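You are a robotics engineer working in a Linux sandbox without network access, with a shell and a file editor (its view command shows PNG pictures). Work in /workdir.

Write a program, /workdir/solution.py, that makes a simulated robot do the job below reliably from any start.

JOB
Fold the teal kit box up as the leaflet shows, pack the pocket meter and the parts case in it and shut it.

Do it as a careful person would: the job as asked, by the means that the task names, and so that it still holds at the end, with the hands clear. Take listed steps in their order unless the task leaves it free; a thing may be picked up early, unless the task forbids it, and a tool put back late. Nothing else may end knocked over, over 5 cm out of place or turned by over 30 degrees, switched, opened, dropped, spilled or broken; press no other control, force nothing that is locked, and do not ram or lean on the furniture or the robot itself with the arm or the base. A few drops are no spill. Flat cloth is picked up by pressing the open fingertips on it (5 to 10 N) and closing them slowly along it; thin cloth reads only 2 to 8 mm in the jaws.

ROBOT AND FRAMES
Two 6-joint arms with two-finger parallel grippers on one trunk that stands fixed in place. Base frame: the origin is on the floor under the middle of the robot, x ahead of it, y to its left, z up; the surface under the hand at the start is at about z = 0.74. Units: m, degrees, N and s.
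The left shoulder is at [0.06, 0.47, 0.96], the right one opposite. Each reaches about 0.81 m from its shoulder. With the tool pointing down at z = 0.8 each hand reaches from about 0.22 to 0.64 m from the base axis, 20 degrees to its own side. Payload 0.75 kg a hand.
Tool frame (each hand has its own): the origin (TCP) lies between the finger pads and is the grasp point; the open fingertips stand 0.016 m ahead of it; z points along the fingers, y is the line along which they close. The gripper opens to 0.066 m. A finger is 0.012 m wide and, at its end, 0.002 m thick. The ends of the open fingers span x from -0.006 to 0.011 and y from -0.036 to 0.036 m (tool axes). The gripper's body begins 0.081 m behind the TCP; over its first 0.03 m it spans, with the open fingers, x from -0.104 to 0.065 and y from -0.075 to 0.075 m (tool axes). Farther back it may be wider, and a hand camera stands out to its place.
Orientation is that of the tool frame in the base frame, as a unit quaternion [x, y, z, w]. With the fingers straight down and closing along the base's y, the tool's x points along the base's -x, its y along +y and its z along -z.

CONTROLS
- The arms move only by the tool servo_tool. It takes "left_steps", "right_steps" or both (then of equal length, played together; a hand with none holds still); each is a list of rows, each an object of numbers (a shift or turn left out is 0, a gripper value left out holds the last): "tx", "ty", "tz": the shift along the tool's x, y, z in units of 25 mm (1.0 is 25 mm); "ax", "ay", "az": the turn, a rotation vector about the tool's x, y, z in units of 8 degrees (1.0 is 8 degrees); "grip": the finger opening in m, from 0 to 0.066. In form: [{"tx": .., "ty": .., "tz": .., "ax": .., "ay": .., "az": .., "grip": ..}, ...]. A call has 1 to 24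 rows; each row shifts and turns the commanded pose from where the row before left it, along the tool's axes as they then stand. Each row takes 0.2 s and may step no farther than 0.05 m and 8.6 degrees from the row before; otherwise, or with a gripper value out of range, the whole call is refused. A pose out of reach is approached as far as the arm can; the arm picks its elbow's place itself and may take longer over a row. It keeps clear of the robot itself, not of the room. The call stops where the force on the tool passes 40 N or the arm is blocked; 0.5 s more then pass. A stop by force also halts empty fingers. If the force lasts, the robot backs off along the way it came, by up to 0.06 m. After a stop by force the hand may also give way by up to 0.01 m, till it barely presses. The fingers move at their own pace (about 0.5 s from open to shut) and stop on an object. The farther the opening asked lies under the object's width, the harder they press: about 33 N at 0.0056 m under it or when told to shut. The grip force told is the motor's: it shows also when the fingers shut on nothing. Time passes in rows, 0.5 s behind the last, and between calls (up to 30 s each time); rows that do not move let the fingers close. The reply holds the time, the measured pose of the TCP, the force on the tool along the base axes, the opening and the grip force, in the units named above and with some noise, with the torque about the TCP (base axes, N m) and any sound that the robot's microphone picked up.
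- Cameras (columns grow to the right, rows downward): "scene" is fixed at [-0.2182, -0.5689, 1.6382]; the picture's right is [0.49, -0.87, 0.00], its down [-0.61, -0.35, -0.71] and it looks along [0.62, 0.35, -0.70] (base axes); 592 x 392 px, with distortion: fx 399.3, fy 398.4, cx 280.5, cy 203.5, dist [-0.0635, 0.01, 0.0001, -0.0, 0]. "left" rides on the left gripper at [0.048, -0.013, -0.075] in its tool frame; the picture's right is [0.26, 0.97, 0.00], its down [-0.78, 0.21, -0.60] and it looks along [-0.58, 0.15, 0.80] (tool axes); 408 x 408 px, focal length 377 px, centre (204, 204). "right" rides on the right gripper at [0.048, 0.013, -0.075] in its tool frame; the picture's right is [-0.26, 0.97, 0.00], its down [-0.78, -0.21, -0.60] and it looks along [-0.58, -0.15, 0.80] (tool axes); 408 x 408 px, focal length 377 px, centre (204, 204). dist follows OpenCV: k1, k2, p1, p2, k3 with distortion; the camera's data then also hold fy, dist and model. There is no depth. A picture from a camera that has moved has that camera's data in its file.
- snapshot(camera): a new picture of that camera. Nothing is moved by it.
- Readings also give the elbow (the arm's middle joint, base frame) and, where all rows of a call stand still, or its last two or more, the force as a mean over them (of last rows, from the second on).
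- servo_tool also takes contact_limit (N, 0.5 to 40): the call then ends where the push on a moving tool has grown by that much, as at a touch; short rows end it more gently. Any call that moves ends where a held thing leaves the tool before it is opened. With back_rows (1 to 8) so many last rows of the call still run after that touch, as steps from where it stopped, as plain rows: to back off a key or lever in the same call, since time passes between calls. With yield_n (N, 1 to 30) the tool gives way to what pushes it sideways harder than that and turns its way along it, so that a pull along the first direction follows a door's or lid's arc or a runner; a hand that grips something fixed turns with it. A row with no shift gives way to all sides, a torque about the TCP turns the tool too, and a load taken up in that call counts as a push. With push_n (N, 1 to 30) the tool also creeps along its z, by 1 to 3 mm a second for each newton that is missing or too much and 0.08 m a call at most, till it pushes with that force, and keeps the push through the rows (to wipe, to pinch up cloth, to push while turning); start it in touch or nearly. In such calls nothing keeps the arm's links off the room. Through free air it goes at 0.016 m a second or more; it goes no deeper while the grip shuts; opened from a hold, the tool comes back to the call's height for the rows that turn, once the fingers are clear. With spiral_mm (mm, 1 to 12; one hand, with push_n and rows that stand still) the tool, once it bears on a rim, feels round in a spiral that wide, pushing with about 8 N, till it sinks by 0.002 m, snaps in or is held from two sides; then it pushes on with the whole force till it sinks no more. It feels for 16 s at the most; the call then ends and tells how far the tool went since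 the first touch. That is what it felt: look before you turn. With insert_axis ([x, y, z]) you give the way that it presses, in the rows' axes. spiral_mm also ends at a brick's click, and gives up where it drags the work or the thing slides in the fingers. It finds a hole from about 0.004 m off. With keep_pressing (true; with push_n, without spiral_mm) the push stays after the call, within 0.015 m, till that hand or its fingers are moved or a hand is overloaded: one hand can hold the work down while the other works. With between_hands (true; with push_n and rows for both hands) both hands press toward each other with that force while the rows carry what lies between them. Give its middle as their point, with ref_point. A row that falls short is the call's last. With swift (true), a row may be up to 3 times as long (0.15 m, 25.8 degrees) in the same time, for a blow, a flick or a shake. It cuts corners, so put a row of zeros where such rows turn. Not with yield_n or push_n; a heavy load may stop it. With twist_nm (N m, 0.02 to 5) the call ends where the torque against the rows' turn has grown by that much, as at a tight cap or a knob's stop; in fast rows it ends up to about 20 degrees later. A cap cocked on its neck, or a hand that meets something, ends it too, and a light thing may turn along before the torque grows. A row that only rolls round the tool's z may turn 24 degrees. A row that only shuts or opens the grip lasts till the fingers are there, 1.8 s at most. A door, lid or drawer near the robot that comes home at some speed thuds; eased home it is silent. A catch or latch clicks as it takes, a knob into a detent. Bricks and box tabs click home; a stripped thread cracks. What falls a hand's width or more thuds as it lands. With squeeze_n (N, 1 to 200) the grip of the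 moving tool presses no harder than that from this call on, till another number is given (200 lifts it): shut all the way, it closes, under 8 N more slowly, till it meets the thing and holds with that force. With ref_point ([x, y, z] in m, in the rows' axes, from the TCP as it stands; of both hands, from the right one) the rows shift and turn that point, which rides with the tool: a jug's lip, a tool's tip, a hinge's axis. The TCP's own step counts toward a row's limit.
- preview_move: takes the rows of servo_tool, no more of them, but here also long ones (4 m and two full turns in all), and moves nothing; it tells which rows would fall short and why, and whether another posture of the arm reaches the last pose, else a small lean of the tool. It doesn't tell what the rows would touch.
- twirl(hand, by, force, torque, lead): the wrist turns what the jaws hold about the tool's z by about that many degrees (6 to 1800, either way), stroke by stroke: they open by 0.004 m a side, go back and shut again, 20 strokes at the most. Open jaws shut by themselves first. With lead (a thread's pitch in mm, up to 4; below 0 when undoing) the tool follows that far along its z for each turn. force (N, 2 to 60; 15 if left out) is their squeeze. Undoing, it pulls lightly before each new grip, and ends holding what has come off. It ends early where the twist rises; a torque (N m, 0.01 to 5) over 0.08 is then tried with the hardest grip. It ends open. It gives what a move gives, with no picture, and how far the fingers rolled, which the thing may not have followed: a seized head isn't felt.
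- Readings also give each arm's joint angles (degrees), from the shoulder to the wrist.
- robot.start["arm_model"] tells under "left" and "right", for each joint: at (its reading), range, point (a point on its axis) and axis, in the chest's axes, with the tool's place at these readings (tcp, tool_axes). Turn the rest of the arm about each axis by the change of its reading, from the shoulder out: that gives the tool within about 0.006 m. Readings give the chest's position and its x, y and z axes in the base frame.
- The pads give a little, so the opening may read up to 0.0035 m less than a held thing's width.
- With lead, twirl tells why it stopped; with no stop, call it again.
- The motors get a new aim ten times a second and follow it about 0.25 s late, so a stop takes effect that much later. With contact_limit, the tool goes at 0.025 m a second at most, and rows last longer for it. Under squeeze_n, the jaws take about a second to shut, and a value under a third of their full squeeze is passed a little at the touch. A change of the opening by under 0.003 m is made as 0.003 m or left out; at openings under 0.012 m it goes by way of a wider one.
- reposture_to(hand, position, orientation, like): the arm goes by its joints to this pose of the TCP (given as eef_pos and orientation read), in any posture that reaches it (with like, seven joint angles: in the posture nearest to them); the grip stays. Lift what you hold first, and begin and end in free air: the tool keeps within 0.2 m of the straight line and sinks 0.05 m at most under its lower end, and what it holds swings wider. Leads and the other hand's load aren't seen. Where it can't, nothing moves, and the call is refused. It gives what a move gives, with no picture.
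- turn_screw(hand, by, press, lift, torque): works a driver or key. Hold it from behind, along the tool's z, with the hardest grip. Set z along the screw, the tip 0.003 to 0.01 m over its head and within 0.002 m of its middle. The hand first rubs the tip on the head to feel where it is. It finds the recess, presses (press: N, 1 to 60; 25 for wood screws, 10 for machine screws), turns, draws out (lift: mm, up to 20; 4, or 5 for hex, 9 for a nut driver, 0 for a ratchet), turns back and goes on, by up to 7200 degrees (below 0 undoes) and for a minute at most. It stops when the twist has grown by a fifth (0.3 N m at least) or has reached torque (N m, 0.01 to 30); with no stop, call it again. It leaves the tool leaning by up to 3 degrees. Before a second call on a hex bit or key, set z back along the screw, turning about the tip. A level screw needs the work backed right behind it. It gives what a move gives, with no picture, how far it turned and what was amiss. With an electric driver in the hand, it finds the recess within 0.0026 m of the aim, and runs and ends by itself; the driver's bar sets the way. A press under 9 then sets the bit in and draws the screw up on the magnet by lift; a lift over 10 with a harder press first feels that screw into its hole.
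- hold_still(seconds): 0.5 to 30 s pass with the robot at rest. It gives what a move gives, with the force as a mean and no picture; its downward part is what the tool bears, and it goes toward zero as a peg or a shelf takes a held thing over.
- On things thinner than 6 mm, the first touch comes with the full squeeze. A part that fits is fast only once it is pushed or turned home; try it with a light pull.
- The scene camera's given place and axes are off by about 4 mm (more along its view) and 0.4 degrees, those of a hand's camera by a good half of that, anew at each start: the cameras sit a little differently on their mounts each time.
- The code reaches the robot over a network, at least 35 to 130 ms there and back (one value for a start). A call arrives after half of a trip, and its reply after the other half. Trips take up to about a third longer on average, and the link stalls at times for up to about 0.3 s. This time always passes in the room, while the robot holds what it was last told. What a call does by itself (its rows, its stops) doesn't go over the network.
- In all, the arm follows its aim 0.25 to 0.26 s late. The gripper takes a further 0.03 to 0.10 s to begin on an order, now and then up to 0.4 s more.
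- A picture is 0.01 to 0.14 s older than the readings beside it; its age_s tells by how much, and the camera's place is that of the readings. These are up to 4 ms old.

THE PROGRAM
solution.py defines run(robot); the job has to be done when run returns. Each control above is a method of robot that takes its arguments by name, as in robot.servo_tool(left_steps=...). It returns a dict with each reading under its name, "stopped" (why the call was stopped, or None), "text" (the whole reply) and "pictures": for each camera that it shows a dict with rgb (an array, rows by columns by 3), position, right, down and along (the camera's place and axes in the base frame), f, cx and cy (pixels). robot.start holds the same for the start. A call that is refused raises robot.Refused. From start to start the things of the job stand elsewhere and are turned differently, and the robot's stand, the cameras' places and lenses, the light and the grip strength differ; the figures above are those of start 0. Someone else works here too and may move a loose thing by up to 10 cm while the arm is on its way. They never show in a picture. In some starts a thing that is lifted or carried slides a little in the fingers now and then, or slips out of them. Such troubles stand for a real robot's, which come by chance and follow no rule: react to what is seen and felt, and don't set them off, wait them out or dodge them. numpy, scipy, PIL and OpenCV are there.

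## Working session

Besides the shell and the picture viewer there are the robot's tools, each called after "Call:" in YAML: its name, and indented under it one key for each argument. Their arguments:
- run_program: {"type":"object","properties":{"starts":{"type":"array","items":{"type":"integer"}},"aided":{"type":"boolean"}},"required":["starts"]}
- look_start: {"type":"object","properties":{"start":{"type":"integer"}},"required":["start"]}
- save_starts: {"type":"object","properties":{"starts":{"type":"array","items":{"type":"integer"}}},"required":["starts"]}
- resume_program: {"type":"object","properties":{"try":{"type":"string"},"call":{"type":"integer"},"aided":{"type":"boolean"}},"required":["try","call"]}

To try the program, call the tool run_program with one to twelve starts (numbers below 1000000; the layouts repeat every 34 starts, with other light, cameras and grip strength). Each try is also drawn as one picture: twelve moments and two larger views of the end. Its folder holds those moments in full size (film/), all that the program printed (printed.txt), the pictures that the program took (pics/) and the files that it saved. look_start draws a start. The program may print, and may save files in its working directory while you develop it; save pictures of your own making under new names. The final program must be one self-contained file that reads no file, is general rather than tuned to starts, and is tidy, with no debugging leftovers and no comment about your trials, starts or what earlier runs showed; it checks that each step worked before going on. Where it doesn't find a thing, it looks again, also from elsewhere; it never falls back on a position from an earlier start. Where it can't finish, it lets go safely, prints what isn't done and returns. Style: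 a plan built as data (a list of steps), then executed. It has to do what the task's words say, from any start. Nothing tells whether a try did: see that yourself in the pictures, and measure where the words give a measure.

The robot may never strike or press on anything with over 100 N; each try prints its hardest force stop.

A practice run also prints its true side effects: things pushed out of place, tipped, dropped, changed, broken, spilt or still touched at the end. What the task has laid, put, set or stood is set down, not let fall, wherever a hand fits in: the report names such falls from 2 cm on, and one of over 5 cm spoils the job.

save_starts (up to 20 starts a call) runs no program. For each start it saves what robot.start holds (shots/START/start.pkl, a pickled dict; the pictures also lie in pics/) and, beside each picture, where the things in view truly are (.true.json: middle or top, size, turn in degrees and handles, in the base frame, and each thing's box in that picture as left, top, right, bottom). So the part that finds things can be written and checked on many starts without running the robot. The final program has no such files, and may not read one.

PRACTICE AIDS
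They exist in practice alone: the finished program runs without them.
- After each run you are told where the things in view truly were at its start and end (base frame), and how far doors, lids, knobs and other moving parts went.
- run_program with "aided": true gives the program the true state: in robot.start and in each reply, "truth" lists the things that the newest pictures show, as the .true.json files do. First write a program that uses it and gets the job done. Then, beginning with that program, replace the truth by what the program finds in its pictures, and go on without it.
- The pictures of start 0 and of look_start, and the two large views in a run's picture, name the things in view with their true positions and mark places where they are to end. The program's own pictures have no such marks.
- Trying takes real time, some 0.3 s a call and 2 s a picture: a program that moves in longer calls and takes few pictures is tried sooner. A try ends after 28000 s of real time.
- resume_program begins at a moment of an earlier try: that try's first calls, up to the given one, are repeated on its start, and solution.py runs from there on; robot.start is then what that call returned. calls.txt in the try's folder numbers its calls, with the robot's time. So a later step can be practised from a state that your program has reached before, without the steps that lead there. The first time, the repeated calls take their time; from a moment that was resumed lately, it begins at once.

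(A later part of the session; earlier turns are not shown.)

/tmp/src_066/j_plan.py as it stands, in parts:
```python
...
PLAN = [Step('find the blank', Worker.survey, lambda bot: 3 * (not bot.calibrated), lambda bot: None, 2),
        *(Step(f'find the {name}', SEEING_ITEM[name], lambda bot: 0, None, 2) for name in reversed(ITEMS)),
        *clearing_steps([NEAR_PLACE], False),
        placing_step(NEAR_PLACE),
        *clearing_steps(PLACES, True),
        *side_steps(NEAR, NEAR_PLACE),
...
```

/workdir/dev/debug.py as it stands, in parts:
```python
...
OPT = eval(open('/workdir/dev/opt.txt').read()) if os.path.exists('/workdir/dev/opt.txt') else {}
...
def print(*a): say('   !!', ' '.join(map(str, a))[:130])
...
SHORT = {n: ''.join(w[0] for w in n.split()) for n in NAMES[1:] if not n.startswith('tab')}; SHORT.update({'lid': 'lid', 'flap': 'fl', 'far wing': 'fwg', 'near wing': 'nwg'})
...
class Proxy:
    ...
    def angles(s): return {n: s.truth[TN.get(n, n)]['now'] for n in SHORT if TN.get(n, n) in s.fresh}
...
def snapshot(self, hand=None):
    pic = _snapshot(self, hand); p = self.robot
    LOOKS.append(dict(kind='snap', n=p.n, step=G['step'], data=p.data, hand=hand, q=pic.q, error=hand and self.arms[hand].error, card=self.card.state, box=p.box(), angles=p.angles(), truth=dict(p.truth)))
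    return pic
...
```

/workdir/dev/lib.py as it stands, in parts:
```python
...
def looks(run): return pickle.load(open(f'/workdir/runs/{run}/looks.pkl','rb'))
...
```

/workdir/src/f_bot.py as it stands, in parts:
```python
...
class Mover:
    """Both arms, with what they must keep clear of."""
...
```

```bash
cd /workdir; cat src/i_pack.py src/j_plan.py dev/debug.py
```

```text
# ---------------------------------------------------------------- handling the items

GRIP_HEIGHT = 0.0055
LANE = np.mgrid[0.27:0.441:0.017, -0.53:0.421:0.019].reshape(2, -1).T       # where the hands work low down


def laden(arm):
    return 0.047 < arm.width < 0.056


def carry(bot, name, pose, floor, height):
    """Take an item by its long sides, bring it to an x, y and yaw at some height and set it down on a floor."""
    start = bot.items[name]
    hand = 'left' if start[1] > 0 else 'right'
    if pose[1] * SIDE[hand] < -0.15:
        hand = OTHER[hand]
    arm, options = bot.arms[hand], []
    for tilt in (0, 15, -15, 28, -28):
        for half_turn in (-180, 0, 180):
            options += either_way_round([Way(np.r_[start[:2], TABLE + GRIP_HEIGHT], tool(start[2] + 90, tilt), OPEN),
                                         Way(np.r_[pose[:2], TABLE + GRIP_HEIGHT + floor], tool(pose[2] + 90 + half_turn, tilt), 0.046)])
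    take, put = bot.choose(hand, options, thin=1, jump=200, first=0.0002)
    bot.fly(hand, shifted(take, UP * 0.07))
    for lower in (0.028, 0):
        if not lies_at(bot.snapshot(hand), name, start):
            raise Trouble(f'the {name} is no longer where it was seen')
        bot.move(hand, shifted(take, UP * lower), 0.007, learn=True)
    take = take._replace(grip=put.grip)
    bot.run(hand, [take] * 4)
    try:
        outline = item_points(name, start)[:16]
        arm.load = np.c_[(outline - take.tip) @ take.axes, np.full(16, 0.004)]
        for move in (lambda: bot.move(hand, shifted(take, UP * height)), lambda: bot.fly(hand, shifted(put, UP * (height - floor))),
                     lambda: bot.move(hand, shifted(put, UP * 0.007), 0.008, learn=True)):
            if not laden(arm):
                raise Trouble(f'the {name} is not in the fingers')
            move()
        bot.move(hand, shifted(put, UP * -0.0005), 0.004)
    except (Trouble, bot.robot.Refused):
        if laden(arm):                                          # back where it lay, before the fingers open
            bot.fly(hand, shifted(take, UP * height))
            bot.move(hand, take, 0.005)
        raise
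    finally:
        arm.load = None
    bot.items[name] = np.array(pose)
    bot.run(hand, [put._replace(grip=0.058)] * 3)
    bot.rise(hand, height + 0.02)


def swept(card, poses):
    """Points of the table that the card passes over on its way through poses."""
    points = []
    for pose in poses:
        for card in sweep(card, pose, 0.03):
            points += [card.points(EDGE_PANEL[::2], EDGE_POINT[::2]), card.points(FACE_PANEL[::3], FACE_POINT[::3])]
    return np.concatenate(points)[:, :2]


def room_of(name, pose, tree):
    return tree.query(item_points(name, pose)[:16, :2])[0].min()


def keep_out(bot, poses, lane):
    return cKDTree(np.r_[swept(bot.card, poses), LANE[:len(LANE) * lane]])


def in_the_way(bot, name, poses, lane):
    return 0 if room_of(name, bot.items[name], keep_out(bot, poses, lane)) > 0.02 else 3


def park(bot, name, poses, lane):
    """Put an item on a bare spot of the bench that the blank and the hands do not need."""
    side = np.sign(bot.items[name][1])
    hand = 'left' if side > 0 else 'right'
    bot.home(OTHER[hand])
    picture = bot.view(hand, np.array([0.44, 0.39 * side, TABLE]), -10 * side, 12, 0.4)
    bare = ((np.hypot(picture.green, picture.blue) < 0.14) & (picture.clear > 0)).astype(np.float32)
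    now, later = keep_out(bot, poses, lane), keep_out(bot, PLACES, True)
    own, other = (cKDTree(item_points(n, bot.items[n])[:16, :2]) for n in sorted(ITEMS, key=lambda n: n != name))

    def merit(pose):
        points = np.concatenate([item_points(name, pose, margin)[:16] for margin in (-0.015, 0.008)])
        free = (sample(bare, picture.project(points), 0) > 0.5) | (own.query(points[:, :2])[0] < 0.035)
        return (3 * min(room_of(name, pose, now), 0.032) + min(room_of(name, pose, later), 0.035) + 0.1 * free.mean()
                + 3 * min(room_of(name, pose, other), 0.03) - 0.02 * np.hypot(pose[0] - 0.45, pose[1] - 0.35 * side)
                - (gap_to_leaflet(np.c_[points, np.full(len(points), 0.04)]) < 0))

    spots = [(x, y * side, yaw) for x in np.arange(0.28, 0.545, 0.02) for y in np.arange(0.3, 0.55, 0.015) for yaw in (0, 90)]
    carry(bot, name, max(spots, key=merit), 0, 0.045)


def place_in_box(bot, name):
    """An item's x and y in the box frame, and its turn from lying lengthwise."""
    pose = bot.items[name]
    return np.r_[(np.r_[pose[:2], TABLE] - bot.card.centre) @ bot.card.axes[:, :2] * 1000, (pose[2] - bot.card.yaw) % 180 - 90]


def off_berth(bot, name, y):
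    return max(abs(place_in_box(bot, name) - (0, y, 0)) / (20, 7, 8))


def pack(bot, name, y):
    carry(bot, name, (*bot.card.at(0, y)[:2], bot.card.yaw + 90), 0.003, 0.075)


# ---------------------------------------------------------------- the plan
# A step: what to look at, how far its goal is missed (up to 1 is good), the action and how often to try it,
# where the blank has to lie for that and which hand holds it down.

Step = namedtuple('Step', 'text look miss act tries place hold', defaults=(4, None, None))
NEAR_PLACE, FAR_PLACE, LAST_PLACE = PLACES = [(0.396, 0.1, 0), (0.358, 0.1, 0), (0.372, 0.02, 0)]
BERTHS = {'pocket meter': 28, 'parts case': -39}                # Y in the box


def does(function, *arguments):
    return lambda bot: function(bot, *arguments)


def seeing(view, *scans):
    return does(Worker.look, view, scans)


def scan(name, low, high, step=5):
    return [{name: angle} for angle in np.arange(low, high + 1, step)]


def at_least(measure, least, slack):
    """A goal that is met at least, and will do up to slack under it."""
    return lambda bot: 1 + (least - measure(bot.card)) / slack


def bent(name, least, slack):
    return at_least(lambda card: card[name], least, slack)


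def off_place(bot, pose):
    return max(abs(bot.card.state[:3] - pose) / (0.01, 0.02, 3))


SEEING_ITEM = {name: does(Worker.look_for, name) for name in ITEMS}


def clearing_steps(poses, lane):
    return [Step(f'put the {name} out of the way', SEEING_ITEM[name],
                 does(in_the_way, name, poses, lane), does(park, name, poses, lane)) for name in ITEMS]


def placing_step(place):
    return Step('slide the blank within reach', seeing(View('left', (0, 30, 0), -90, 20, 0.36)),
                does(off_place, place), does(drag, place), 6)


def side_steps(side, place):
    name, hold = side_name(side), Hold('right', (-20 * side, -15, 3), 85 + 7 * side, 45, 0, 20)
    look = seeing(View('left', (side * 100, 70, 10), -90 - side * 100, 30 - 5 * side, 0.26),
                  scan(name, 0, 110), *(scan(ear_name(side, end), -40, 20) for end in (FRONT, BACK)))
    return [Step(f'prise up the {name}', look, bent(name, 9, 2), does(prise_side, side), 8, place, hold),
            Step(f'raise the {name}', look, bent(name, 83.5, 3), does(raise_side, side), 4, place, hold)]


def ear_steps(hold, view, end):
    look = seeing(view, *(scan(ear_name(side, end), -42, 120, 6) for side in (FAR, NEAR)))
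    return [Step(f'fold in the {ear_name(side, end)}', look, bent(ear_name(side, end), 85, 4),
                 does(fold_ear, view.hand, side, end), 4, LAST_PLACE, hold) for side in (FAR, NEAR)]


def front_steps():
    held = LAST_PLACE, BASE_HOLD
    look = seeing(View('left', (0, 120, 15), -30, 35, 0.28),
                  [{'front wall': wall, 'wall top': roll / 2, 'inner wall': roll / 2}
                   for wall in (0, 3, 6, 10, 15, 20, 30, 40, 50, 60, 70, 80, 90) for roll in (0, 8, 16, 30, 50, 70, 90, 120, 150, 180)])
    return [Step('prise up the front', look, at_least(lambda card: edge_height(card, 'inner wall', 189), 8, 2), prise_front, 8, *held),
            Step('roll the front over the ears', look, at_least(front_roll, 160, 5), roll_front, 4, *held),
            Step('lock the front', look, lambda bot: 0 if bot.presses and bot.clicks >= 2 else 3, lock_front, 6)]


def lid_scan(slopes):
    return [{'back wall': slope * share, 'lid': slope * (1 - share)} for slope in slopes for share in (0.1, 0.4, 0.7, 1)]


def lid_steps():
    held = LAST_PLACE, Hold('left', (0, 28, 3), -90, 12, OPEN, 12)
    edge = seeing(View('right', (0, -250, 20), 90, 35, 0.33), lid_scan((0, 2, 4, 7, 10, 15, 20, 27, 35, 42, 50, 60)))
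    whole = seeing(View('right', (0, -215, 65), 90, 20, 0.3), lid_scan(range(0, 60, 5)),
                   *(scan(wing_name(side), -20, 110) for side in (FAR, NEAR)), scan('flap', -30, 110))
    return [Step('prise up the lid', edge, at_least(lambda card: edge_height(card, 'flap', -339), 8, 2), prise_lid, 8, *held),
            Step('raise the lid', whole, at_least(lambda card: edge_height(card, 'lid', -299), 85, 20), raise_lid, 4, *held),
            *(Step(f'fold in the {wing_name(side)}', whole, bent(wing_name(side), 84, 4), does(fold_wing, side), 4, *held)
              for side in (FAR, NEAR)),
            Step('fold in the flap', whole, bent('flap', 77, 4), fold_flap, 4, *held)]


def packing_step(name, y):
    def look(bot):
        bot.look(View('left', (0, 0, 20), -70, 20, 0.34))
        bot.look_for(name)

    return Step(f'pack the {name}', look, does(off_berth, name, y), does(pack, name, y), 6)


def shutting_step():
    look = seeing(View('right', (0, -70, 50), 35, 30, 0.4),
                  [{'back wall': wall, 'lid': lid} for wall in (0, 10, 20, 35, 50, 60, 70, 80, 90) for lid in range(0, 91, 10)])
    shut = at_least(lambda card: min(card['back wall'] + card['lid'] - 90, card['back wall'] + 3), 86, 2)
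    return Step('shut the lid', look, shut, shut_lid, 5)


PLAN = [Step('find the blank', Worker.survey, lambda bot: 3 * (not bot.calibrated), lambda bot: None, 2),
        *(Step(f'find the {name}', SEEING_ITEM[name], lambda bot: 0, None, 2) for name in reversed(ITEMS)),
        *clearing_steps([NEAR_PLACE], False),
        placing_step(NEAR_PLACE),
        *clearing_steps(PLACES, True),
        *side_steps(NEAR, NEAR_PLACE),
        placing_step(FAR_PLACE),
        *side_steps(FAR, FAR_PLACE),
        placing_step(LAST_PLACE),
        *ear_steps(Hold('right', (0, -200, 3), 60, 15, OPEN, 10), View('left', (0, 100, 20), -90, 25, 0.3), FRONT),
        *ear_steps(Hold('left', (0, 165, 3), -60, 15, OPEN, 10), View('right', (0, -100, 20), 90, 25, 0.3), BACK),
        *front_steps(),
        *lid_steps(),
        *(packing_step(name, y) for name, y in BERTHS.items()),
        shutting_step()]


def perform(bot, step):
    """Look, and slide, pin or act, until the step's goal is seen; tell whether it was."""
    tries, leeway = 0, 2.5
    for _ in range(step.tries + 7):
        try:
            if step.look not in bot.seen:
                step.look(bot)
                bot.seen.add(step.look)
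            miss = step.miss(bot)
            if miss <= 1 or tries == step.tries:
                return miss <= 2
            bot.seen.clear()
            if step.place and off_place(bot, step.place) > leeway:
                drag(bot, step.place)
            elif not pinned(bot, step.hold):
                pin(bot, step.hold)
            else:
                tries += 1
                step.act(bot)
        except (Trouble, bot.robot.Refused) as trouble:
            print(f'{step.text}: {trouble}')
            bot.seen.clear()
            bot.withdraw()
            leeway = 1.2
    return False


def run(robot):
    bot = Worker(robot)
    for index, step in enumerate(PLAN):
        if not perform(bot, step):
            print('Not done:', '; '.join(step.text for step in PLAN[index:]))
            break
    else:
        print('The box is folded, packed and shut.')
    for hand in HANDS:
        try:
            bot.release(hand)
            bot.home(hand)
        except (Trouble, robot.Refused) as trouble:
            print(f'the {hand} hand stays where it is: {trouble}')


# ================================================================ DEV LAYER
import pickle, os, sys, time, traceback, builtins
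np.set_printoptions(precision=3, suppress=True, linewidth=200)
OUT = open('out.txt', 'w'); VERB = open('verb.txt', 'w'); LOOKS = []; STATES = []; G = {}
OPT = eval(open('/workdir/dev/opt.txt').read()) if os.path.exists('/workdir/dev/opt.txt') else {}
def say(*a): builtins.print(*a, file=OUT, flush=True); builtins.print(*a, file=VERB, flush=True)
def print(*a): say('   !!', ' '.join(map(str, a))[:130])
TN = {'far side': 'left side', 'near side': 'right side', 'far wing': 'left lid wing', 'near wing': 'right lid wing', 'flap': 'lid flap'}
for s_, t_ in (('far', 'left'), ('near', 'right')):
    for e_ in ('front', 'back'): TN[f'{s_} {e_} ear'] = f'{t_} {e_} ear'
SHORT = {n: ''.join(w[0] for w in n.split()) for n in NAMES[1:] if not n.startswith('tab')}; SHORT.update({'lid': 'lid', 'flap': 'fl', 'far wing': 'fwg', 'near wing': 'nwg'})
fm = lambda v, k=1000, d=1: '[%s]' % ' '.join('%.*f' % (d, x) for x in np.asarray(v, float) * k)
class Proxy:
    def __init__(s, robot):
        s.r = robot; s.start = robot.start; s.Refused = robot.Refused; s.n = 0; s.truth = {}; s.fresh = set(); s.t = robot.start['t']; s.note(robot.start)
    def note(s, r):
        s.t = r.get('t', s.t)
        if 'truth' in r: s.fresh = set()
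        for t in r.get('truth', []): n = t['name'].replace('teal kit box ', ''); s.truth[n] = t; s.fresh.add(n)
        if 'left_eef_pos' in r: s.last = r
        extra = [l for l in r['text'].split('\n') if not l.startswith(('left_', 'right_', 'chest', 't:', 'taken')) and 'joints allow' not in l and 'stops so far' not in l]
        if extra and s.n: say('   >>', f'#{s.n}', ' / '.join(extra)[:150])
    def __getattr__(s, name):
        f = getattr(s.r, name)
        def call(**kw):
            r = f(**kw); s.n += 1; s.note(r)
            if name == 'snapshot': s.data = r['pictures'][kw['camera']]
            return r
        return call
    def angles(s): return {n: s.truth[TN.get(n, n)]['now'] for n in SHORT if TN.get(n, n) in s.fresh}
    def box(s):
        t = s.truth.get('teal kit box')
        return None if t is None else np.r_[t['centre'][:2], (t['yaw'] + 360) % 360 - 180]
def compare(bot):
    p = bot.robot; b = p.box(); a = p.angles(); c = bot.card
    o = 'pose %s %.1f' % (fm(c.state[:2], d=0), c.yaw)
    if b is not None: o += ' err %s %.1f' % (fm(c.state[:2] - b[:2]), c.yaw - b[2])
    return o + ' ' + ' '.join('%s=%.0f' % (SHORT[n], c[n]) + ('/%.0f' % a[n] if n in a and abs(a[n] - c[n]) > 1.5 else '' if n in a else '?') for n in SHORT if abs(c[n]) > 2.5 or abs(a.get(n, 0)) > 2.5)
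_play = Mover.play
def play(self, paths, *a, **kw):
    try: _play(self, paths, *a, **kw)
    finally:
        p = self.robot; caller = [f.name for f in traceback.extract_stack()[:-1] if f.name not in ('run', 'play', '<lambda>', 'wrapped')][-2:]
        for h, ways in paths.items():
            arm = self.arms[h]; B = self.card.axes
            builtins.print(f'#{p.n} {p.t:.0f}s {"/".join(caller)} {h[0]} tip', fm((arm.tip - self.card.centre) @ B), 'err', fm((arm.tip - ways[-1].tip) @ B), 'F', fm(np.array(p.last[h + '_contact_force']) @ B, 1, 0),
                           'w%.1f' % (arm.width * 1000), 'q', fm(arm.q, 1, 0), '|', p.box(), ' '.join('%s=%.0f' % (SHORT[n], v) for n, v in p.angles().items() if abs(v) > 1.5), file=VERB, flush=True)
Mover.play = play
_track = track
def track(picture, error, card, scans):
    t = time.process_time(); s = _track(picture, error, card, scans); p = G['bot'].robot
    LOOKS.append(dict(kind='track', n=p.n, step=G['step'], data=p.data, hand=picture.hand, q=picture.q, error=error, card=card.state, scans=scans, result=s.card.state, box=p.box(), angles=p.angles()))
    G['seen'] = '#%d %.2f' % (p.n, s.share)
    if not s.share > 0.79: say('   poor track', G['seen'])
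    return s
_look = Worker.look
def look(self, view, scans=()): _look(self, view, scans); say('   look', G.get('seen', ''), compare(self))
_snapshot = Worker.snapshot
def snapshot(self, hand=None):
    pic = _snapshot(self, hand); p = self.robot
    LOOKS.append(dict(kind='snap', n=p.n, step=G['step'], data=p.data, hand=hand, q=pic.q, error=hand and self.arms[hand].error, card=self.card.state, box=p.box(), angles=p.angles(), truth=dict(p.truth)))
    return pic
Worker.snapshot = snapshot
_calibrate = calibrate
def calibrate(views, card, mounts):
    r = _calibrate(views, card, mounts); say('   calibrate', len(views), fm(r[2], 1)); return r
_survey = Worker.survey
def survey(self):
    _survey(self); say('   survey', compare(self))
    for h, arm in self.arms.items(): say('     ', h, fm(arm.error[:6], 1), fm(arm.error[6:12]), fm(arm.error[12:], 1))
_look_for = Worker.look_for
def look_for(self, name):
    _look_for(self, name); t = self.robot.truth.get(name); e = self.items[name]
    say('   found', name, f'#{self.robot.n}', fm(e[:2], d=0), '%.0f' % e[2], *(() if t is None else ('err', fm(e[:2] - t['centre'][:2]), '%.0f' % ((e[2] - t['yaw'] + 90) % 180 - 90), 'z', t['centre'][2], 'tilt', t.get('tilt'))))
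def swap(f):
    for old, new in ((_look, look), (_look_for, look_for), (_survey, survey)):
        if f is old: return new
        for cell in getattr(f, '__closure__', None) or ():
            if cell.cell_contents is old: cell.cell_contents = new
    return f
Worker.look, Worker.look_for, Worker.survey = look, look_for, survey
_fly = Mover.route
def route(self, hand, goal):
    r = _fly(self, hand, goal)
    if r[0] < -0.004: builtins.print('   tight route', hand, round(r[0] * 1000), file=VERB)
    return r
Mover.route = route
def state(bot): return dict(arms={h: dict(vars(a), hold=a.hold and tuple(a.hold)) for h, a in bot.arms.items()}, card=bot.card.state, items=dict(bot.items), clicks=bot.clicks, presses=bot.presses, calibrated=bot.calibrated, mounts={h: tuple(m) for h, m in bot.mounts.items()})
def mark(bot, what):
    STATES.append(pickle.dumps(dict(index=G['index'], n=bot.robot.n, t=bot.robot.t, what=what, truth=bot.robot.truth, **state(bot))))
class Done(BaseException): pass
_perform = perform
def perform(bot, step):
    G['index'] = i = PLAN.index(step); G['step'] = step.text; G['bot'] = bot
    if i < G.get('from', 0): return True
    if i > OPT.get('until', 99): raise Done
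    if G.pop('load', None):
        st = G['st']; bot.card = Card(st['card']); bot.items = st['items']; bot.clicks = st['clicks']; bot.presses = st.get('presses', 0); bot.calibrated = st['calibrated']; bot.mounts = {h: Camera(*m) for h, m in st['mounts'].items()}
        for h, a in bot.arms.items(): vars(a).update(st['arms'][h]); a.hold = a.hold and Hold(*a.hold); a.sure = st['arms'][h].get('sure', h not in st.get('unsure', ()))
        bot.robot.n = st['n']; bot.robot.truth = {**st['truth'], **bot.robot.truth}
    say(f'{i} #{bot.robot.n} {bot.robot.t:.0f}s {step.text}'); mark(bot, 'start')
    def act(bot): say(f'   act #{bot.robot.n}'); mark(bot, 'act'); step.act(bot)
    return _perform(bot, step._replace(look=swap(step.look), act=act))
exec(open('/workdir/dev/hook.py').read() if OPT.get('hook') else '')
_run = run
def run(robot):
    if robot.start['t'] > 0:
        k = int(os.getcwd().split('start')[-1]); G['st'] = st = pickle.load(open(f'/workdir/dev/resume{k}.pkl', 'rb')); G['from'] = OPT.get('from', st['index']); G['load'] = True
        global Picture
        _init = Worker.__init__
        def init(self, robot): Mover.__init__(self, robot); self.seen = set()
        Worker.__init__ = init
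    p = Proxy(robot); t = time.time()
    try: _run(p)
    except Done: pass
    except Exception: say(traceback.format_exc())
    finally:
        say(f'end #{p.n} {p.t:.0f}s real {time.time() - t:.0f}s cpu {time.process_time():.0f}s')
        pickle.dump(LOOKS, open('looks.pkl', 'wb')); pickle.dump(STATES, open('states.pkl', 'wb'))
```

```bash
cd /workdir; ./s 068 | tail -60; grep -n "shut_lid\|clamp\|>>" runs/068_start36/verb.txt | tail -50 | cut -c1-260
```

```text
  [28] >> #459 stopped in row 22 (right hand): the force on the tool passed its limit at 40 N (the readings are from after the stop); the comm
  [28] !! shut the lid: the move was stopped: stopped in row 22 (right hand): the force on the tool passed its limit at 40 N (the readings a
  [28] !! The box is folded, packed and shut.
  [28] end #485 1314s real 1923s cpu 79s
== 068_start41
  acts 5:2 11:2 21:3 28:3
  [19] >> #273 heard: click, click
  [28] >> #412 stopped in row 6 (left hand): the held thing left the tool; the commanded pose is now the measured one
  [28] >> #419 stopped in row 4 (right hand): the force on the tool passed its limit at 40 N (the readings are from after the stop); the comma
  [28] !! shut the lid: the move was stopped: stopped in row 4 (right hand): the force on the tool passed its limit at 40 N (the readings ar
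  [28] >> #437 stopped in row 22 (right hand): the force on the tool passed its limit at 40 N (the readings are from after the stop); the comm
  [28] !! shut the lid: the move was stopped: stopped in row 22 (right hand): the force on the tool passed its limit at 40 N (the readings a
  [28] !! The box is folded, packed and shut.
  [28] end #465 1300s real 1932s cpu 75s
== 068_start45
  acts 5:2 11:2 18:4 28:2
  [19] >> #320 heard: click, click
  [28] >> #448 stopped in row 5 (right hand): the force on the tool passed its limit at 40 N (the readings are from after the stop); the comma
  [28] !! shut the lid: the move was stopped: stopped in row 5 (right hand): the force on the tool passed its limit at 40 N (the readings ar
  [28] !! The box is folded, packed and shut.
  [28] end #475 1296s real 1881s cpu 79s
== 068_start46
  acts 8:2 11:3 26:2 28:2
  [19] >> #273 heard: click, click
  [26] !! pack the pocket meter: the pocket meter is no longer where it was seen
  [28] >> #400 stopped in row 6 (left hand): the held thing left the tool; the commanded pose is now the measured one
  [28] >> #406 stopped in row 18 (right hand): the force on the tool passed its limit at 40 N (the readings are from after the stop); the comm
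  [28] !! shut the lid: the move was stopped: stopped in row 18 (right hand): the force on the tool passed its limit at 40 N (the readings a
  [28] !! The box is folded, packed and shut.
  [28] end #433 1198s real 1772s cpu 71s
== 068_start50
  acts 8:2 11:2
  [19] >> #264 heard: click, click
  [26] !! pack the pocket meter: the pocket meter is nowhere to be seen
  [26] !! pack the pocket meter: the pocket meter is nowhere to be seen
  [26] !! pack the pocket meter: the pocket meter is nowhere to be seen
  [26] !! pack the pocket meter: the pocket meter is nowhere to be seen
  [26] !! pack the pocket meter: the pocket meter is nowhere to be seen
  [26] !! pack the pocket meter: the pocket meter is nowhere to be seen
  [26] !! pack the pocket meter: the pocket meter is nowhere to be seen
  [26] !! pack the pocket meter: the pocket meter is nowhere to be seen
  [26] !! pack the pocket meter: the pocket meter is nowhere to be seen
  [26] !! pack the pocket meter: the pocket meter is nowhere to be seen
  [26] !! pack the pocket meter: the pocket meter is nowhere to be seen
  [26] !! pack the pocket meter: the pocket meter is nowhere to be seen
  [26] !! Not done: pack the pocket meter; pack the parts case; shut the lid
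  [26] end #824 1738s real 2241s cpu 95s
== 068_start51
  acts 11:2 28:2
  [19] >> #253 heard: click, click
  [28] >> #378 stopped in row 5 (right hand): the force on the tool passed its limit at 40 N (the readings are from after the stop); the comma
  [28] !! shut the lid: the move was stopped: stopped in row 5 (right hand): the force on the tool passed its limit at 40 N (the readings ar
  [28] !! The box is folded, packed and shut.
  [28] end #405 1129s real 1707s cpu 67s
== 068_start76
  acts 11:2
  [19] >> #272 heard: click, click
  [28] !! The box is folded, packed and shut.
  [28] end #405 1149s real 1689s cpu 68s
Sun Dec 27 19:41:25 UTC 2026
287:   >> #278 heard: click, click
433:   >> #406 stopped in row 6 (left hand): the held thing left the tool; the commanded pose is now the measured one
434:#407 1116s shut_lid/clamp_front l tip [-0.9 82.4 42.0] err [-0.9 1.0 -0.6] F [6 -2 1] w11.6 q [-39 30 106 -48 32 -8] | [0.365 0.01  1.   ] fw=89 wt=90 iw=89 fl=82 fs=89 ffe=90 fbe=89 ns=89 nwg=88 nfe=90 nbe=91
437:   >> #412 stopped in row 19 (right hand): the force on the tool passed its limit at 40 N (the readings are from after the stop); the commanded pose is now the m
438:#412 1134s act/shut_lid r tip [18.8 -39.6 104.0] err [18.8 -56.4 33.7] F [5 5 1] w0.0 q [44 29 102 66 30 85] | [0.379 0.02  4.   ] fw=89 wt=91 iw=88 bw=91 lid=36 fs=89 fwg=88 ffe=90 fbe=104 nwg=88 nfe=90 nbe=104
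439:#412 1134s act/shut_lid l tip [9.7 94.0 41.8] err [9.7 12.6 -0.8] F [-2 3 0] w11.3 q [-38 30 106 -47 33 -9] | [0.379 0.02  4.   ] fw=89 wt=91 iw=88 bw=91 lid=36 fs=89 fwg=88 ffe=90 fbe=104 nwg=88 nfe=90 nbe=104
452:   >> #425 stopped in row 6 (left hand): the held thing left the tool; the commanded pose is now the measured one
453:#426 1164s shut_lid/clamp_front l tip [-1.7 81.5 41.8] err [-1.7 0.1 -0.8] F [1 -0 -2] w11.0 q [-40 29 107 -48 32 -8] | [0.362 0.008 1.   ] fw=89 wt=91 iw=88 bw=36 lid=14 fl=82 fs=89 ffe=90 fbe=90 ns=89 nfe=90 nbe=91
456:   >> #432 stopped in row 12 (right hand): the force on the tool passed its limit at 40 N (the readings are from after the stop); the commanded pose is now the m
457:#432 1182s act/shut_lid r tip [16.7 -48.8 98.0] err [16.7 -65.6 27.7] F [6 3 0] w0.0 q [43 29 104 67 30 83] | [0.377 0.019 4.   ] fw=90 wt=92 iw=88 bw=91 lid=35 fs=89 fwg=88 ffe=90 fbe=106 nwg=88 nfe=90 nbe=106
458:#432 1182s act/shut_lid l tip [9.7 92.1 41.7] err [9.7 10.7 -0.9] F [-2 3 1] w11.0 q [-38 29 107 -47 32 -10] | [0.377 0.019 4.   ] fw=90 wt=92 iw=88 bw=91 lid=35 fs=89 fwg=88 ffe=90 fbe=106 nwg=88 nfe=90 nbe=106
471:#445 1212s shut_lid/clamp_front l tip [-1.0 83.0 41.8] err [-1.0 1.6 -0.8] F [1 1 -3] w12.2 q [-40 29 108 -48 32 -8] | [0.361 0.017 1.   ] fw=90 wt=92 iw=88 bw=40 lid=15 fl=78 fs=89 ffe=90 fbe=90 ns=89 nfe=90 nbe=91
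474:   >> #450 stopped in row 13 (right hand): the force on the tool passed its limit at 40 N (the readings are from after the stop); the commanded pose is now the m
475:#450 1230s act/shut_lid r tip [16.6 -45.1 97.1] err [16.6 -61.9 26.9] F [7 5 1] w0.0 q [44 29 102 65 30 86] | [0.376 0.024 4.   ] fw=89 wt=92 iw=87 bw=91 lid=36 fs=90 fwg=88 ffe=90 fbe=105 nwg=88 nfe=90 nbe=105
476:#450 1230s act/shut_lid l tip [10.3 94.3 42.4] err [10.3 12.9 -0.2] F [-2 4 3] w11.0 q [-38 29 108 -48 32 -8] | [0.376 0.024 4.   ] fw=89 wt=92 iw=87 bw=91 lid=36 fs=90 fwg=88 ffe=90 fbe=105 nwg=88 nfe=90 nbe=105
489:#463 1259s shut_lid/clamp_front l tip [-0.8 83.0 40.2] err [-0.8 1.6 -2.4] F [1 -0 -0] w13.9 q [-39 29 108 -49 32 -6] | [0.36  0.021 1.   ] fw=89 wt=92 iw=87 bw=41 lid=16 fl=79 fs=90 ffe=90 fbe=90 ns=90 nfe=90 nbe=91
492:   >> #468 stopped in row 21 (right hand): the force on the tool passed its limit at 40 N (the readings are from after the stop); the commanded pose is now the m
493:#468 1279s act/shut_lid r tip [10.2 4.4 102.8] err [10.2 -12.4 32.6] F [4 4 0] w9.9 q [49 33 95 66 27 89] | [0.369 0.03  2.   ] fw=90 wt=91 iw=88 bw=91 lid=57 fl=82 fwg=88 ffe=90 fbe=103 nwg=88 nfe=90 nbe=103
494:#468 1279s act/shut_lid l tip [7.6 91.2 39.9] err [7.6 9.8 -2.7] F [-1 2 1] w13.9 q [-38 29 108 -49 32 -5] | [0.369 0.03  2.   ] fw=90 wt=91 iw=88 bw=91 lid=57 fl=82 fwg=88 ffe=90 fbe=103 nwg=88 nfe=90 nbe=103
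509:#481 1310s shut_lid/clamp_front l tip [-1.3 80.6 43.2] err [-1.3 -0.8 0.6] F [-2 1 -2] w13.3 q [-39 29 108 -50 33 -4] | [ 0.357  0.019 -1.   ] fw=89 wt=91 iw=88 bw=44 lid=27 fl=82 fs=89 ffe=90 fbe=90 ns=89 nfe=90 nbe=91
512:#487 1332s act/shut_lid r tip [0.7 13.0 67.6] err [0.7 -3.8 -2.7] F [-8 -15 10] w0.0 q [51 38 94 68 25 88] | [0.36  0.024 0.   ] fw=89 wt=90 iw=89 bw=91 lid=82 fl=103 fs=89 fwg=88 ffe=90 ns=89 nwg=88 nfe=90
513:#487 1332s act/shut_lid l tip [1.3 85.2 42.1] err [1.3 3.8 -0.5] F [2 4 1] w13.3 q [-38 29 108 -49 33 -4] | [0.36  0.024 0.   ] fw=89 wt=90 iw=89 bw=91 lid=82 fl=103 fs=89 fwg=88 ffe=90 ns=89 nwg=88 nfe=90
514:#488 1334s shut_lid/unclamp_front l tip [0.5 132.4 96.2] err [0.5 -1.1 0.6] F [10 -7 -6] w17.1 q [-33 17 115 -45 39 -4] | [0.36  0.024 0.   ] fw=89 wt=90 iw=89 bw=89 lid=83 fl=94 fs=89 fwg=88 fbe=90 ns=89 nwg=88 nbe=91
515:#489 1336s act/shut_lid r tip [-1.3 23.5 51.2] err [-1.3 -2.0 -5.0] F [-5 -9 10] w0.0 q [52 41 92 70 24 86] | [0.36  0.024 0.   ] fw=89 wt=90 iw=89 bw=90 lid=92 fl=88 fs=89 fwg=88 ffe=90 ns=90 nwg=88 nfe=90
516:#491 1368s shut_lid/rise r tip [2.2 26.4 155.8] err [2.2 0.9 -0.5] F [-1 -1 -8] w0.0 q [52 30 89 47 31 113] | [0.36  0.024 0.   ] fw=89 wt=90 iw=89 bw=90 lid=92 fl=88 fs=90 fwg=88 ffe=90 ns=90 nwg=88 nfe=90
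```

```bash
cd /workdir; ls runs/068_start36; ls runs/068_start36/pics | tail -30; ls runs/068_start36/film; sed -n 398,416p runs/068_start36/calls.txt | cut -c1-400; cat mont
```

```text
calls.txt
film
film.png
looks.pkl
out.txt
pics
printed.txt
solution.py
states.pkl
verb.txt
435_right.json
435_right.png
437_right.json
437_right.png
448_left.json
448_left.png
451_right.json
451_right.png
453_right.json
453_right.png
456_left.json
456_left.png
473_right.json
473_right.png
476_left.json
476_left.png
494_right.json
494_right.png
497_left.json
497_left.png
513_right.json
513_right.png
516_left.json
516_left.png
531_right.json
531_right.png
535_left.json
535_left.png
552_right.json
552_right.png
00_0s.png
01_37s.png
02_94s.png
03_137s.png
04_199s.png
05_281s.png
06_492s.png
07_687s.png
08_855s.png
09_1001s.png
10_1233s.png
11_1380s.png
398 1098.2 s snapshot
399 1101.4 s servo_tool
400 1101.5 s snapshot
401 1105.0 s servo_tool
402 1109.3 s servo_tool
403 1109.4 s snapshot
404 1111.4 s servo_tool
405 1113.0 s servo_tool
406 1115.0 s servo_tool
407 1115.8 s servo_tool
408 1116.6 s reposture_to
409 1121.3 s servo_tool
410 1123.8 s servo_tool
411 1129.2 s servo_tool
412 1133.6 s servo_tool
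413 1136.0 s servo_tool
414 1139.1 s servo_tool
415 1139.9 s reposture_to
416 1142.8 s servo_tool
#!/usr/bin/env python3
# mont [run] pattern... : tile pictures of a run into view/a.png
import sys,glob,os,cv2,numpy as np
args=sys.argv[1:]; scale=1.0; cols=3
while args and args[0].startswith('-'):
    if args[0]=='-s': scale=float(args[1])
    if args[0]=='-c': cols=int(args[1])
    args=args[2:]
d=sorted(glob.glob('/workdir/runs/*_start*'))[-1]
if args and '_start' in args[0]: d='/workdir/runs/'+args[0]; args=args[1:]
fs=[f for a in (args or ['pics/*.png']) for f in sorted(glob.glob(d+'/'+a))]
ims=[]
for f in fs:
    im=cv2.resize(cv2.imread(f),None,fx=scale,fy=scale,interpolation=cv2.INTER_CUBIC if scale>1 else cv2.INTER_AREA); cv2.putText(im,os.path.basename(f)[:-4],(4,14),0,0.45,(0,255,255),1); ims.append(im)
H=max(i.shape[0] for i in ims); W=max(i.shape[1] for i in ims); cols=min(cols,len(ims)); rows=-(-len(ims)//cols)
o=np.zeros((H*rows,W*cols,3),np.uint8)
for k,i in enumerate(ims): o[k//cols*H:k//cols*H+i.shape[0],k%cols*W:k%cols*W+i.shape[1]]=i
cv2.imwrite('/workdir/view/a.png',o); print(len(ims),o.shape)
```

```bash
cd /workdir; cat > dev/hook.py <<'E'
_r = Mover.run
def _split(self, hand, ways, share=0.0, **o):
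    if share and traceback.extract_stack()[-2].name == 'shut_lid':
        k = 0
        while k < len(ways):
            a = self.robot.truth
            late = a['back wall']['now'] > 84
            n = 2 if late else 4
            _r(self, hand, ways[k:k + n], share, **o); k += n
            if late and OPT.get('snap', 1):
                for c in ('scene', 'left', 'right'):
                    self.robot.snapshot(camera=c); builtins.print('      ', c, self.robot.n, ' '.join('%s=%.1f' % (SHORT[n], v) for n, v in self.robot.angles().items()), file=VERB)
    else: _r(self, hand, ways, share, **o)
Mover.run = _split
_sl = shut_lid
def shut_lid(bot):
    try: _sl(bot)
    finally: raise Done
PLAN[-1] = PLAN[-1]._replace(act=shut_lid)
E
echo "dict(hook=1)" > dev/opt.txt; ./res 068_start36 400; ./mk
```

```text
28 act 1101.4
1897 solution.py
```

Call:
resume_program:
  try: "068_start36"
  call: 400
  aided: true

```text
start 36: the program ran to its end; ended at 1193 s after 84 calls; force stops 0; side effects: none; picture: runs/069_start36/film.png
truly, at the start (base frame, m): teal kit box middle [0.425, -0.064, 0.741], turned 157.0 degrees; pocket meter middle [0.312, 0.273, 0.748], turned 66.0 degrees; teal kit box inside top [0.424, -0.066, 0.743], turned 157.0 degrees; parts case middle [0.357, -0.4, 0.751], turned -47.0 degrees; teal kit box right front ear middle [0.367, 0.083, 0.742], turned to -0.0 degrees (shut 90.0, open 0.0); teal kit box right side middle [0.322, -0.02, 0.742], turned to -0.0 degrees (shut 90.0, open 0.0); teal kit box front wall middle [0.468, 0.038, 0.741], turned to -0.0 degrees (shut 90.0, open 0.0); teal kit box wall top middle [0.479, 0.064, 0.741], turned to -0.0 degrees (shut 90.0, open 0.0); teal kit box inner wall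 middle [0.49, 0.089, 0.741], turned to -0.0 degrees (shut 90.0, open 0.0); teal kit box lid middle [0.339, -0.264, 0.742], turned to 0.0 degrees (shut 90.0, open 0.0); teal kit box back wall middle [0.381, -0.166, 0.741], turned to -0.0 degrees (shut 90.0, open 0.0); teal kit box right lid wing middle [0.245, -0.227, 0.742], turned to -0.0 degrees (shut 90.0, open 0.0); teal kit box left lid wing middle [0.431, -0.306, 0.742], turned to 0.0 degrees (shut 90.0, open 0.0); teal kit box right back ear middle [0.279, -0.122, 0.741], turned to 0.0 degrees (shut 90.0, open 0.0); teal kit box left back ear middle [0.483, -0.209, 0.741], turned to 0.0 degrees (shut 90.0, open 0.0); teal kit box lid flap middle [0.299, -0.357, 0.741], turned to -0.0 degrees (shut 90.0, open 0.0)
truly, at the end (base frame, m): teal kit box wall top middle [0.366, 0.099, 0.791], turned to 89.7 degrees (shut 90.0, open 0.0); teal kit box front wall middle [0.366, 0.102, 0.766], turned to 89.4 degrees (shut 90.0, open 0.0); teal kit box inner wall middle [0.366, 0.095, 0.766], turned to 89.5 degrees (shut 90.0, open 0.0); teal kit box lid flap middle [0.366, 0.092, 0.764], turned to 88.1 degrees (shut 90.0, open 0.0); teal kit box lid middle [0.368, 0.01, 0.787], turned to 92.2 degrees (shut 90.0, open 0.0); teal kit box right lid wing middle [0.285, 0.011, 0.768], turned to 87.9 degrees (shut 90.0, open 0.0); teal kit box right side middle [0.281, 0.014, 0.766], turned to 89.5 degrees (shut 90.0, open 0.0); teal kit box left lid wing middle [0.45, 0.014, 0.768], turned to 87.9 degrees (shut 90.0, open 0.0); teal kit box left side middle [0.454, 0.017, 0.766], turned to 89.5 degrees (shut 90.0, open 0.0); teal kit box back wall middle [0.369, -0.071, 0.766], turned to 90.2 degrees (shut 90.0, open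 0.0); orange pulley middle [0.351, 0.475, 0.762], turned 180.0 degrees; box leaflet middle [0.705, 0.067, 0.873], turned -92.0 degrees; pulley rest middle [0.35, 0.475, 0.745], turned -90.0 degrees; white bearing cap middle [0.389, 0.567, 0.762], turned -90.0 degrees
truly, parts that move: teal kit box right front ear turns from 90 (shut) to 0 (open) degrees: -0 at the start, -23.3 to 152.4 on the way, 89.6 at the end; teal kit box right side turns from 90 (shut) to 0 (open) degrees: -0 at the start, -0 to 144.5 on the way, 89.5 at the end; teal kit box front wall turns from 90 (shut) to 0 (open) degrees: -0 at the start, -2.1 to 90.6 on the way, 89.4 at the end; teal kit box wall top turns from 90 (shut) to 0 (open) degrees: -0 at the start, -0.4 to 98.2 on the way, 89.7 at the end; teal kit box inner wall turns from 90 (shut) to 0 (open) degrees: -0 at the start, -0.1 to 109.4 on the way, 89.5 at the end; teal kit box lid turns from 90 (shut) to 0 (open) degrees: 0 at the start, -6.8 to 92.2 on the way, 92.2 at the end; teal kit box back wall turns from 90 (shut) to 0 (open) degrees: -0 at the start, -1 to 90.6 on the way, 90.2 at the end; teal kit box right lid wing turns from 90 (shut) to 0 (open) degrees: -0 at the start, -0 to 147 on the way, 87.9 at the end
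```

```bash
cd /workdir; grep -v " l tip" runs/069_start36/verb.txt | cut -c1-230 | grep -v "^       scene\|^       right" | tail -60
```

```text
28 #400 1102s shut the lid
#401 1102s view/fly r tip [-134.6 -157.7 304.5] err [-0.4 -1.0 0.7] F [-6 -6 -5] w66.1 q [53 -2 94 14 83 30] | [0.365 0.013 1.   ] fw=89 wt=90 iw=89 fl=82 ffe=90 nwg=88 nfe=90 nbe=91
   look #402 0.89 pose [368 18] 0.5 err [3.1 4.6] -0.5 fw=88 wt=92/90 iw=90 bw=11? lid=3? fl=80/82 fs=91? fwg=90? ffe=89 fbe=89? ns=88? nwg=86/88 nfe=92/90 nbe=90
   act #402
#403 1106s home/fly r tip [-39.3 -347.0 182.5] err [1.9 0.2 2.5] F [11 5 1] w66.1 q [26 -11 127 1 55 -15] | [0.365 0.013 1.   ] fw=89 wt=90 iw=89 fl=82 fwg=88 nwg=88 nfe=90
   look #405 0.98 pose [368 15] 0.7 err [2.5 1.7] -0.3 fw=89 wt=92/90 iw=90 bw=11? lid=3/-1 fl=80/82 fs=90 fwg=90/88 ffe=89 fbe=89? ns=90 nwg=86/88 nfe=92/90 nbe=91
#409 1121s approach/fly r tip [-1.5 -351.4 111.5] err [-1.5 0.4 0.7] F [3 -0 5] w0.0 q [-4 12 131 57 57 49] | [0.365 0.011 1.   ] fw=89 wt=90 iw=89 fl=82 fs=89 ffe=90 fbe=89 ns=89 nwg=88 nfe=90 nbe=91
#410 1123s move/_split r tip [2.8 -333.2 11.2] err [2.8 -1.5 0.4] F [-9 -1 7] w0.0 q [-0 31 131 73 47 28] | [0.365 0.011 0.   ] fw=89 wt=90 iw=89 fl=82 fs=89 fwg=88 ffe=90 fbe=89 ns=89 nwg=88 nfe=90
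#411 1124s shut_lid/_split r tip [2.1 -302.3 10.6] err [2.1 -0.6 -0.2] F [-8 -1 6] w0.0 q [5 31 131 79 46 28] | [0.365 0.012 1.   ] fw=89 wt=90 iw=89 fl=82 fs=89 fwg=88 ffe=90 fbe=89 ns=89 nwg=88 nfe=90
#412 1126s shut_lid/_split r tip [-1.2 -279.8 61.1] err [-1.2 -2.2 -3.4] F [9 1 -9] w0.0 q [10 21 132 74 46 41] | [0.365 0.012 1.   ] fw=89 wt=90 iw=89 fl=82 fs=89 fwg=88 ffe=90 fbe=89 ns=89 nwg=88 nfe=90
#413 1127s shut_lid/_split r tip [0.5 -229.1 140.2] err [0.5 0.8 -0.5] F [-1 -2 -8] w0.0 q [19 9 127 63 47 66] | [0.365 0.012 1.   ] fw=89 wt=90 iw=89 lid=6 fl=82 fs=89 fwg=88 ffe=90 fbe=89 ns=89 nwg=88 nfe=90
#414 1129s shut_lid/_split r tip [-1.0 -166.8 179.5] err [-1.0 -0.3 -1.8] F [-9 -7 0] w0.0 q [29 7 120 59 43 82] | [0.365 0.012 1.   ] fw=89 wt=90 iw=89 lid=10 fl=82 fs=89 fwg=88 ffe=90 fbe=89 ns=89 nwg=88 nfe=90
#415 1130s shut_lid/_split r tip [-1.9 -106.2 186.0] err [-1.9 1.4 -0.2] F [-10 -9 1] w0.0 q [37 11 112 56 39 92] | [0.365 0.012 1.   ] fw=89 wt=90 iw=89 bw=76 lid=12 fl=82 fs=89 fwg=88 ffe=90 ns=89 nwg=88 nfe=90
#416 1132s shut_lid/_split r tip [-1.3 -80.5 156.4] err [-1.3 1.8 1.3] F [-10 -9 2] w0.0 q [40 17 110 62 36 88] | [0.365 0.012 1.   ] fw=89 wt=90 iw=89 bw=85 lid=12 fl=82 fs=89 fwg=88 ffe=90 ns=89 nwg=88 nfe=90
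#417 1133s shut_lid/_split r tip [-2.9 -74.4 136.2] err [-2.9 0.7 -2.4] F [-7 -8 4] w0.0 q [41 20 110 65 34 85] | [0.365 0.012 1.   ] fw=89 wt=90 iw=89 bw=88 lid=12 fl=82 fs=89 fwg=88 ffe=90 ns=89 nwg=88 nfe=90
       left 419 fw=89.4 wt=89.8 iw=89.4 bw=88.6 lid=12.2 fl=81.6 fs=89.2 fwg=87.9 fbe=89.5 ns=89.2 nwg=87.7 nbe=90.7
#421 1134s shut_lid/_split r tip [-1.4 -69.3 121.3] err [-1.4 1.8 -0.8] F [-2 -3 4] w0.0 q [42 23 110 69 33 80] | [0.365 0.012 1.   ] fw=89 wt=90 iw=89 bw=90 lid=14 fl=82 fs=89 ns=89 nwg=88
       left 423 fw=89.4 wt=89.8 iw=89.4 bw=90.5 lid=14.5 fl=81.6 fs=89.2 ns=89.2 nwg=87.7
#425 1136s shut_lid/_split r tip [-2.1 -67.4 103.8] err [-2.1 1.6 -2.0] F [2 -2 5] w0.0 q [42 25 110 73 32 76] | [0.365 0.012 1.   ] fw=89 wt=90 iw=89 bw=90 lid=20 fl=82 fs=89 ns=89 nwg=88
       left 427 fw=89.4 wt=89.8 iw=89.4 bw=90.5 lid=20.3 fl=81.6 fs=89.2 ns=89.2 nwg=87.7
#429 1137s shut_lid/_split r tip [-1.4 -64.5 96.9] err [-1.4 1.1 -0.4] F [-9 -12 4] w0.0 q [42 26 110 73 31 75] | [0.365 0.012 1.   ] fw=89 wt=90 iw=89 bw=90 lid=26 fl=82 fs=89 ns=89 nwg=88
       left 431 fw=89.4 wt=89.8 iw=89.4 bw=90.5 lid=25.6 fl=81.6 fs=89.2 ns=89.2 nwg=87.7
#433 1139s shut_lid/_split r tip [-1.2 -59.4 94.4] err [-1.2 -0.1 -1.9] F [-8 -11 4] w0.0 q [43 27 109 74 31 75] | [0.365 0.012 1.   ] fw=89 wt=90 iw=89 bw=90 lid=32 fl=82 fs=89 ns=89 nwg=88
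       left 435 fw=89.4 wt=89.8 iw=89.4 bw=90.5 lid=31.7 fl=81.6 fs=89.2 ns=89.2 nwg=87.7
#437 1140s shut_lid/_split r tip [-1.4 -53.7 91.8] err [-1.4 -0.7 -2.6] F [-8 -13 4] w0.0 q [43 28 108 73 30 76] | [0.365 0.012 1.   ] fw=90 wt=90 iw=89 bw=91 lid=38 fl=82 fs=89 ns=89 nwg=88
       left 439 fw=89.5 wt=89.8 iw=89.4 bw=90.6 lid=37.7 fs=89.2 ns=89.2 nwg=87.7
#441 1142s shut_lid/_split r tip [-1.7 -43.6 92.9] err [-1.7 -0.2 -3.8] F [-8 -12 3] w0.0 q [45 29 106 72 30 78] | [0.365 0.013 1.   ] fw=90 wt=90 iw=89 bw=90 lid=44 fs=89 ns=89 nwg=88
       left 443 fw=89.5 wt=89.8 iw=89.4 bw=90.5 lid=43.9 fs=89.2 ns=89.2 nwg=87.7
#445 1143s shut_lid/_split r tip [-1.8 -31.0 99.2] err [-1.8 -1.1 -3.8] F [-9 -13 3] w0.0 q [46 29 103 68 30 84] | [0.365 0.013 1.   ] fw=90 wt=90 iw=90 bw=90 lid=47 fs=89 ns=89 nwg=88
       left 447 fw=89.6 wt=89.7 iw=89.5 bw=90.5 lid=48.2 fs=89.2 ns=89.2 nwg=87.7
#449 1144s shut_lid/_split r tip [-1.5 -16.1 104.6] err [-1.5 -0.6 -3.0] F [-8 -13 4] w0.0 q [47 30 100 64 30 88] | [0.365 0.013 1.   ] fw=90 wt=90 iw=90 bw=90 lid=52 fs=89 ns=89 nwg=88
       left 451 fw=89.5 wt=89.7 iw=89.5 bw=90.5 lid=52.0 fs=89.2 ns=89.2 nwg=87.7
#453 1146s shut_lid/_split r tip [-1.9 -5.4 103.5] err [-1.9 -0.5 -2.8] F [-8 -12 5] w0.0 q [48 31 99 64 29 90] | [0.365 0.013 1.   ] fw=89 wt=90 iw=90 bw=90 lid=56 fs=89 ns=89 nwg=88
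       left 455 fw=89.4 wt=89.7 iw=89.5 bw=90.5 lid=56.6 fs=89.2 ns=89.2 nwg=87.7
#457 1147s shut_lid/_split r tip [0.7 -1.2 101.7] err [0.7 -1.8 1.7] F [-10 -17 11] w0.0 q [48 32 98 65 29 90] | [0.368 0.015 1.   ] fw=89 wt=90 iw=90 bw=91 lid=58 fs=89 ns=89 nwg=88
       left 459 fw=89.4 wt=89.7 iw=89.5 bw=90.6 lid=58.1 fs=89.2 ns=89.2 nwg=87.7
#461 1150s shut_lid/_split r tip [0.4 5.3 92.0] err [0.4 -0.4 -1.1] F [-7 -10 5] w0.0 q [49 34 97 65 28 89] | [0.368 0.016 1.   ] fw=89 wt=90 iw=90 bw=91 lid=65 fs=89 ns=89 nwg=88
       left 463 fw=89.4 wt=89.7 iw=89.5 bw=90.6 lid=66.0 fl=96.4 fs=89.2 ns=89.2 nwg=87.7
#465 1151s shut_lid/_split r tip [-0.3 9.2 84.1] err [-0.3 -0.5 -2.3] F [-8 -13 7] w0.0 q [49 35 96 67 28 88] | [0.368 0.015 1.   ] fw=89 wt=90 iw=90 bw=91 lid=71 fl=100 fs=89 ns=89 nwg=88
       left 467 fw=89.4 wt=89.7 bw=90.6 lid=71.2 fl=100.3 fs=89.2 ns=89.2 nwg=87.7
#469 1153s shut_lid/_split r tip [-0.2 11.8 77.7] err [-0.2 -1.0 -2.4] F [-5 -11 8] w0.0 q [50 36 95 67 28 88] | [0.368 0.015 1.   ] fw=89 wt=90 bw=91 lid=76 fl=102 fs=89 ns=89 nwg=88
       left 471 fw=89.4 wt=89.7 bw=90.6 lid=75.6 fl=101.8 fs=89.2 ns=89.2 nwg=87.7
#473 1154s shut_lid/_split r tip [-0.6 14.2 70.5] err [-0.6 -1.3 -3.1] F [-7 -11 7] w0.0 q [50 37 95 69 27 86] | [0.368 0.015 1.   ] fw=89 wt=90 bw=90 lid=80 fl=103 fs=89 ns=89 nwg=88
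       left 475 fw=89.4 wt=89.7 bw=90.5 lid=80.4 fl=103.3 fs=89.2 ns=89.2 nwg=87.7
#477 1155s shut_lid/_split r tip [-0.7 14.8 68.6] err [-0.7 -2.0 -1.6] F [-6 -11 9] w0.0 q [50 38 95 68 27 86] | [0.368 0.015 1.   ] fw=89 wt=90 bw=90 lid=81 fl=103 fs=89 ns=89 nwg=88
       left 479 fw=89.4 wt=89.7 bw=90.5 lid=81.3 fl=103.3 fs=89.2 ns=89.2 nwg=87.7
#482 1160s shut_lid/_split r tip [-2.7 23.8 51.4] err [-2.7 -1.7 -4.9] F [-8 -9 8] w0.0 q [51 41 93 70 26 84] | [0.368 0.015 1.   ] fw=89 wt=90 bw=90 lid=92 fl=88 fs=89 ns=90 nwg=88
#484 1193s rise/_split r tip [-2.2 25.9 156.5] err [-2.2 0.4 0.3] F [-1 -2 -8] w0.0 q [51 29 90 48 33 110] | [0.368 0.015 1.   ] fw=89 wt=90 bw=90 lid=92 fl=88 fs=90 ns=90 nwg=88
end #484 1193s real 183s cpu 3s
```

```bash
cd /workdir; cat > dev/shots.py <<'E'
import pickle,sys,cv2,numpy as np
L=pickle.load(open(f'/workdir/runs/{sys.argv[1]}/looks.pkl','rb'))
E
ls runs/069_start36/pics | head -80 | tr '\n' ' '
```

```text
454_right.json 454_right.png 456_right.json 456_right.png 460_left.json 460_left.png 473_scene.json 473_scene.png 474_left.json 474_left.png 475_right.json 475_right.png 477_scene.json 477_scene.png 478_left.json 478_left.png 479_right.json 479_right.png 481_scene.json 481_scene.png 482_left.json 482_left.png 483_right.json 483_right.png 485_scene.json 485_scene.png 486_left.json 486_left.png 487_right.json 487_right.png 489_scene.json 489_scene.png 490_left.json 490_left.png 491_right.json 491_right.png 493_scene.json 493_scene.png 494_left.json 494_left.png 495_right.json 495_right.png 497_scene.json 497_scene.png 498_left.json 498_left.png 499_right.json 499_right.png 501_scene.json 501_scene.png 502_left.json 502_left.png 503_right.json 503_right.png 505_scene.json 505_scene.png 506_left.json 506_left.png 507_right.json 507_right.png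 509_scene.json 509_scene.png 510_left.json 510_left.png 511_right.json 511_right.png 513_scene.json 513_scene.png 514_left.json 514_left.png 515_right.json 515_right.png 517_scene.json 517_scene.png 518_left.json 518_left.png 519_right.json 519_right.png 521_scene.json 521_scene.png 
```

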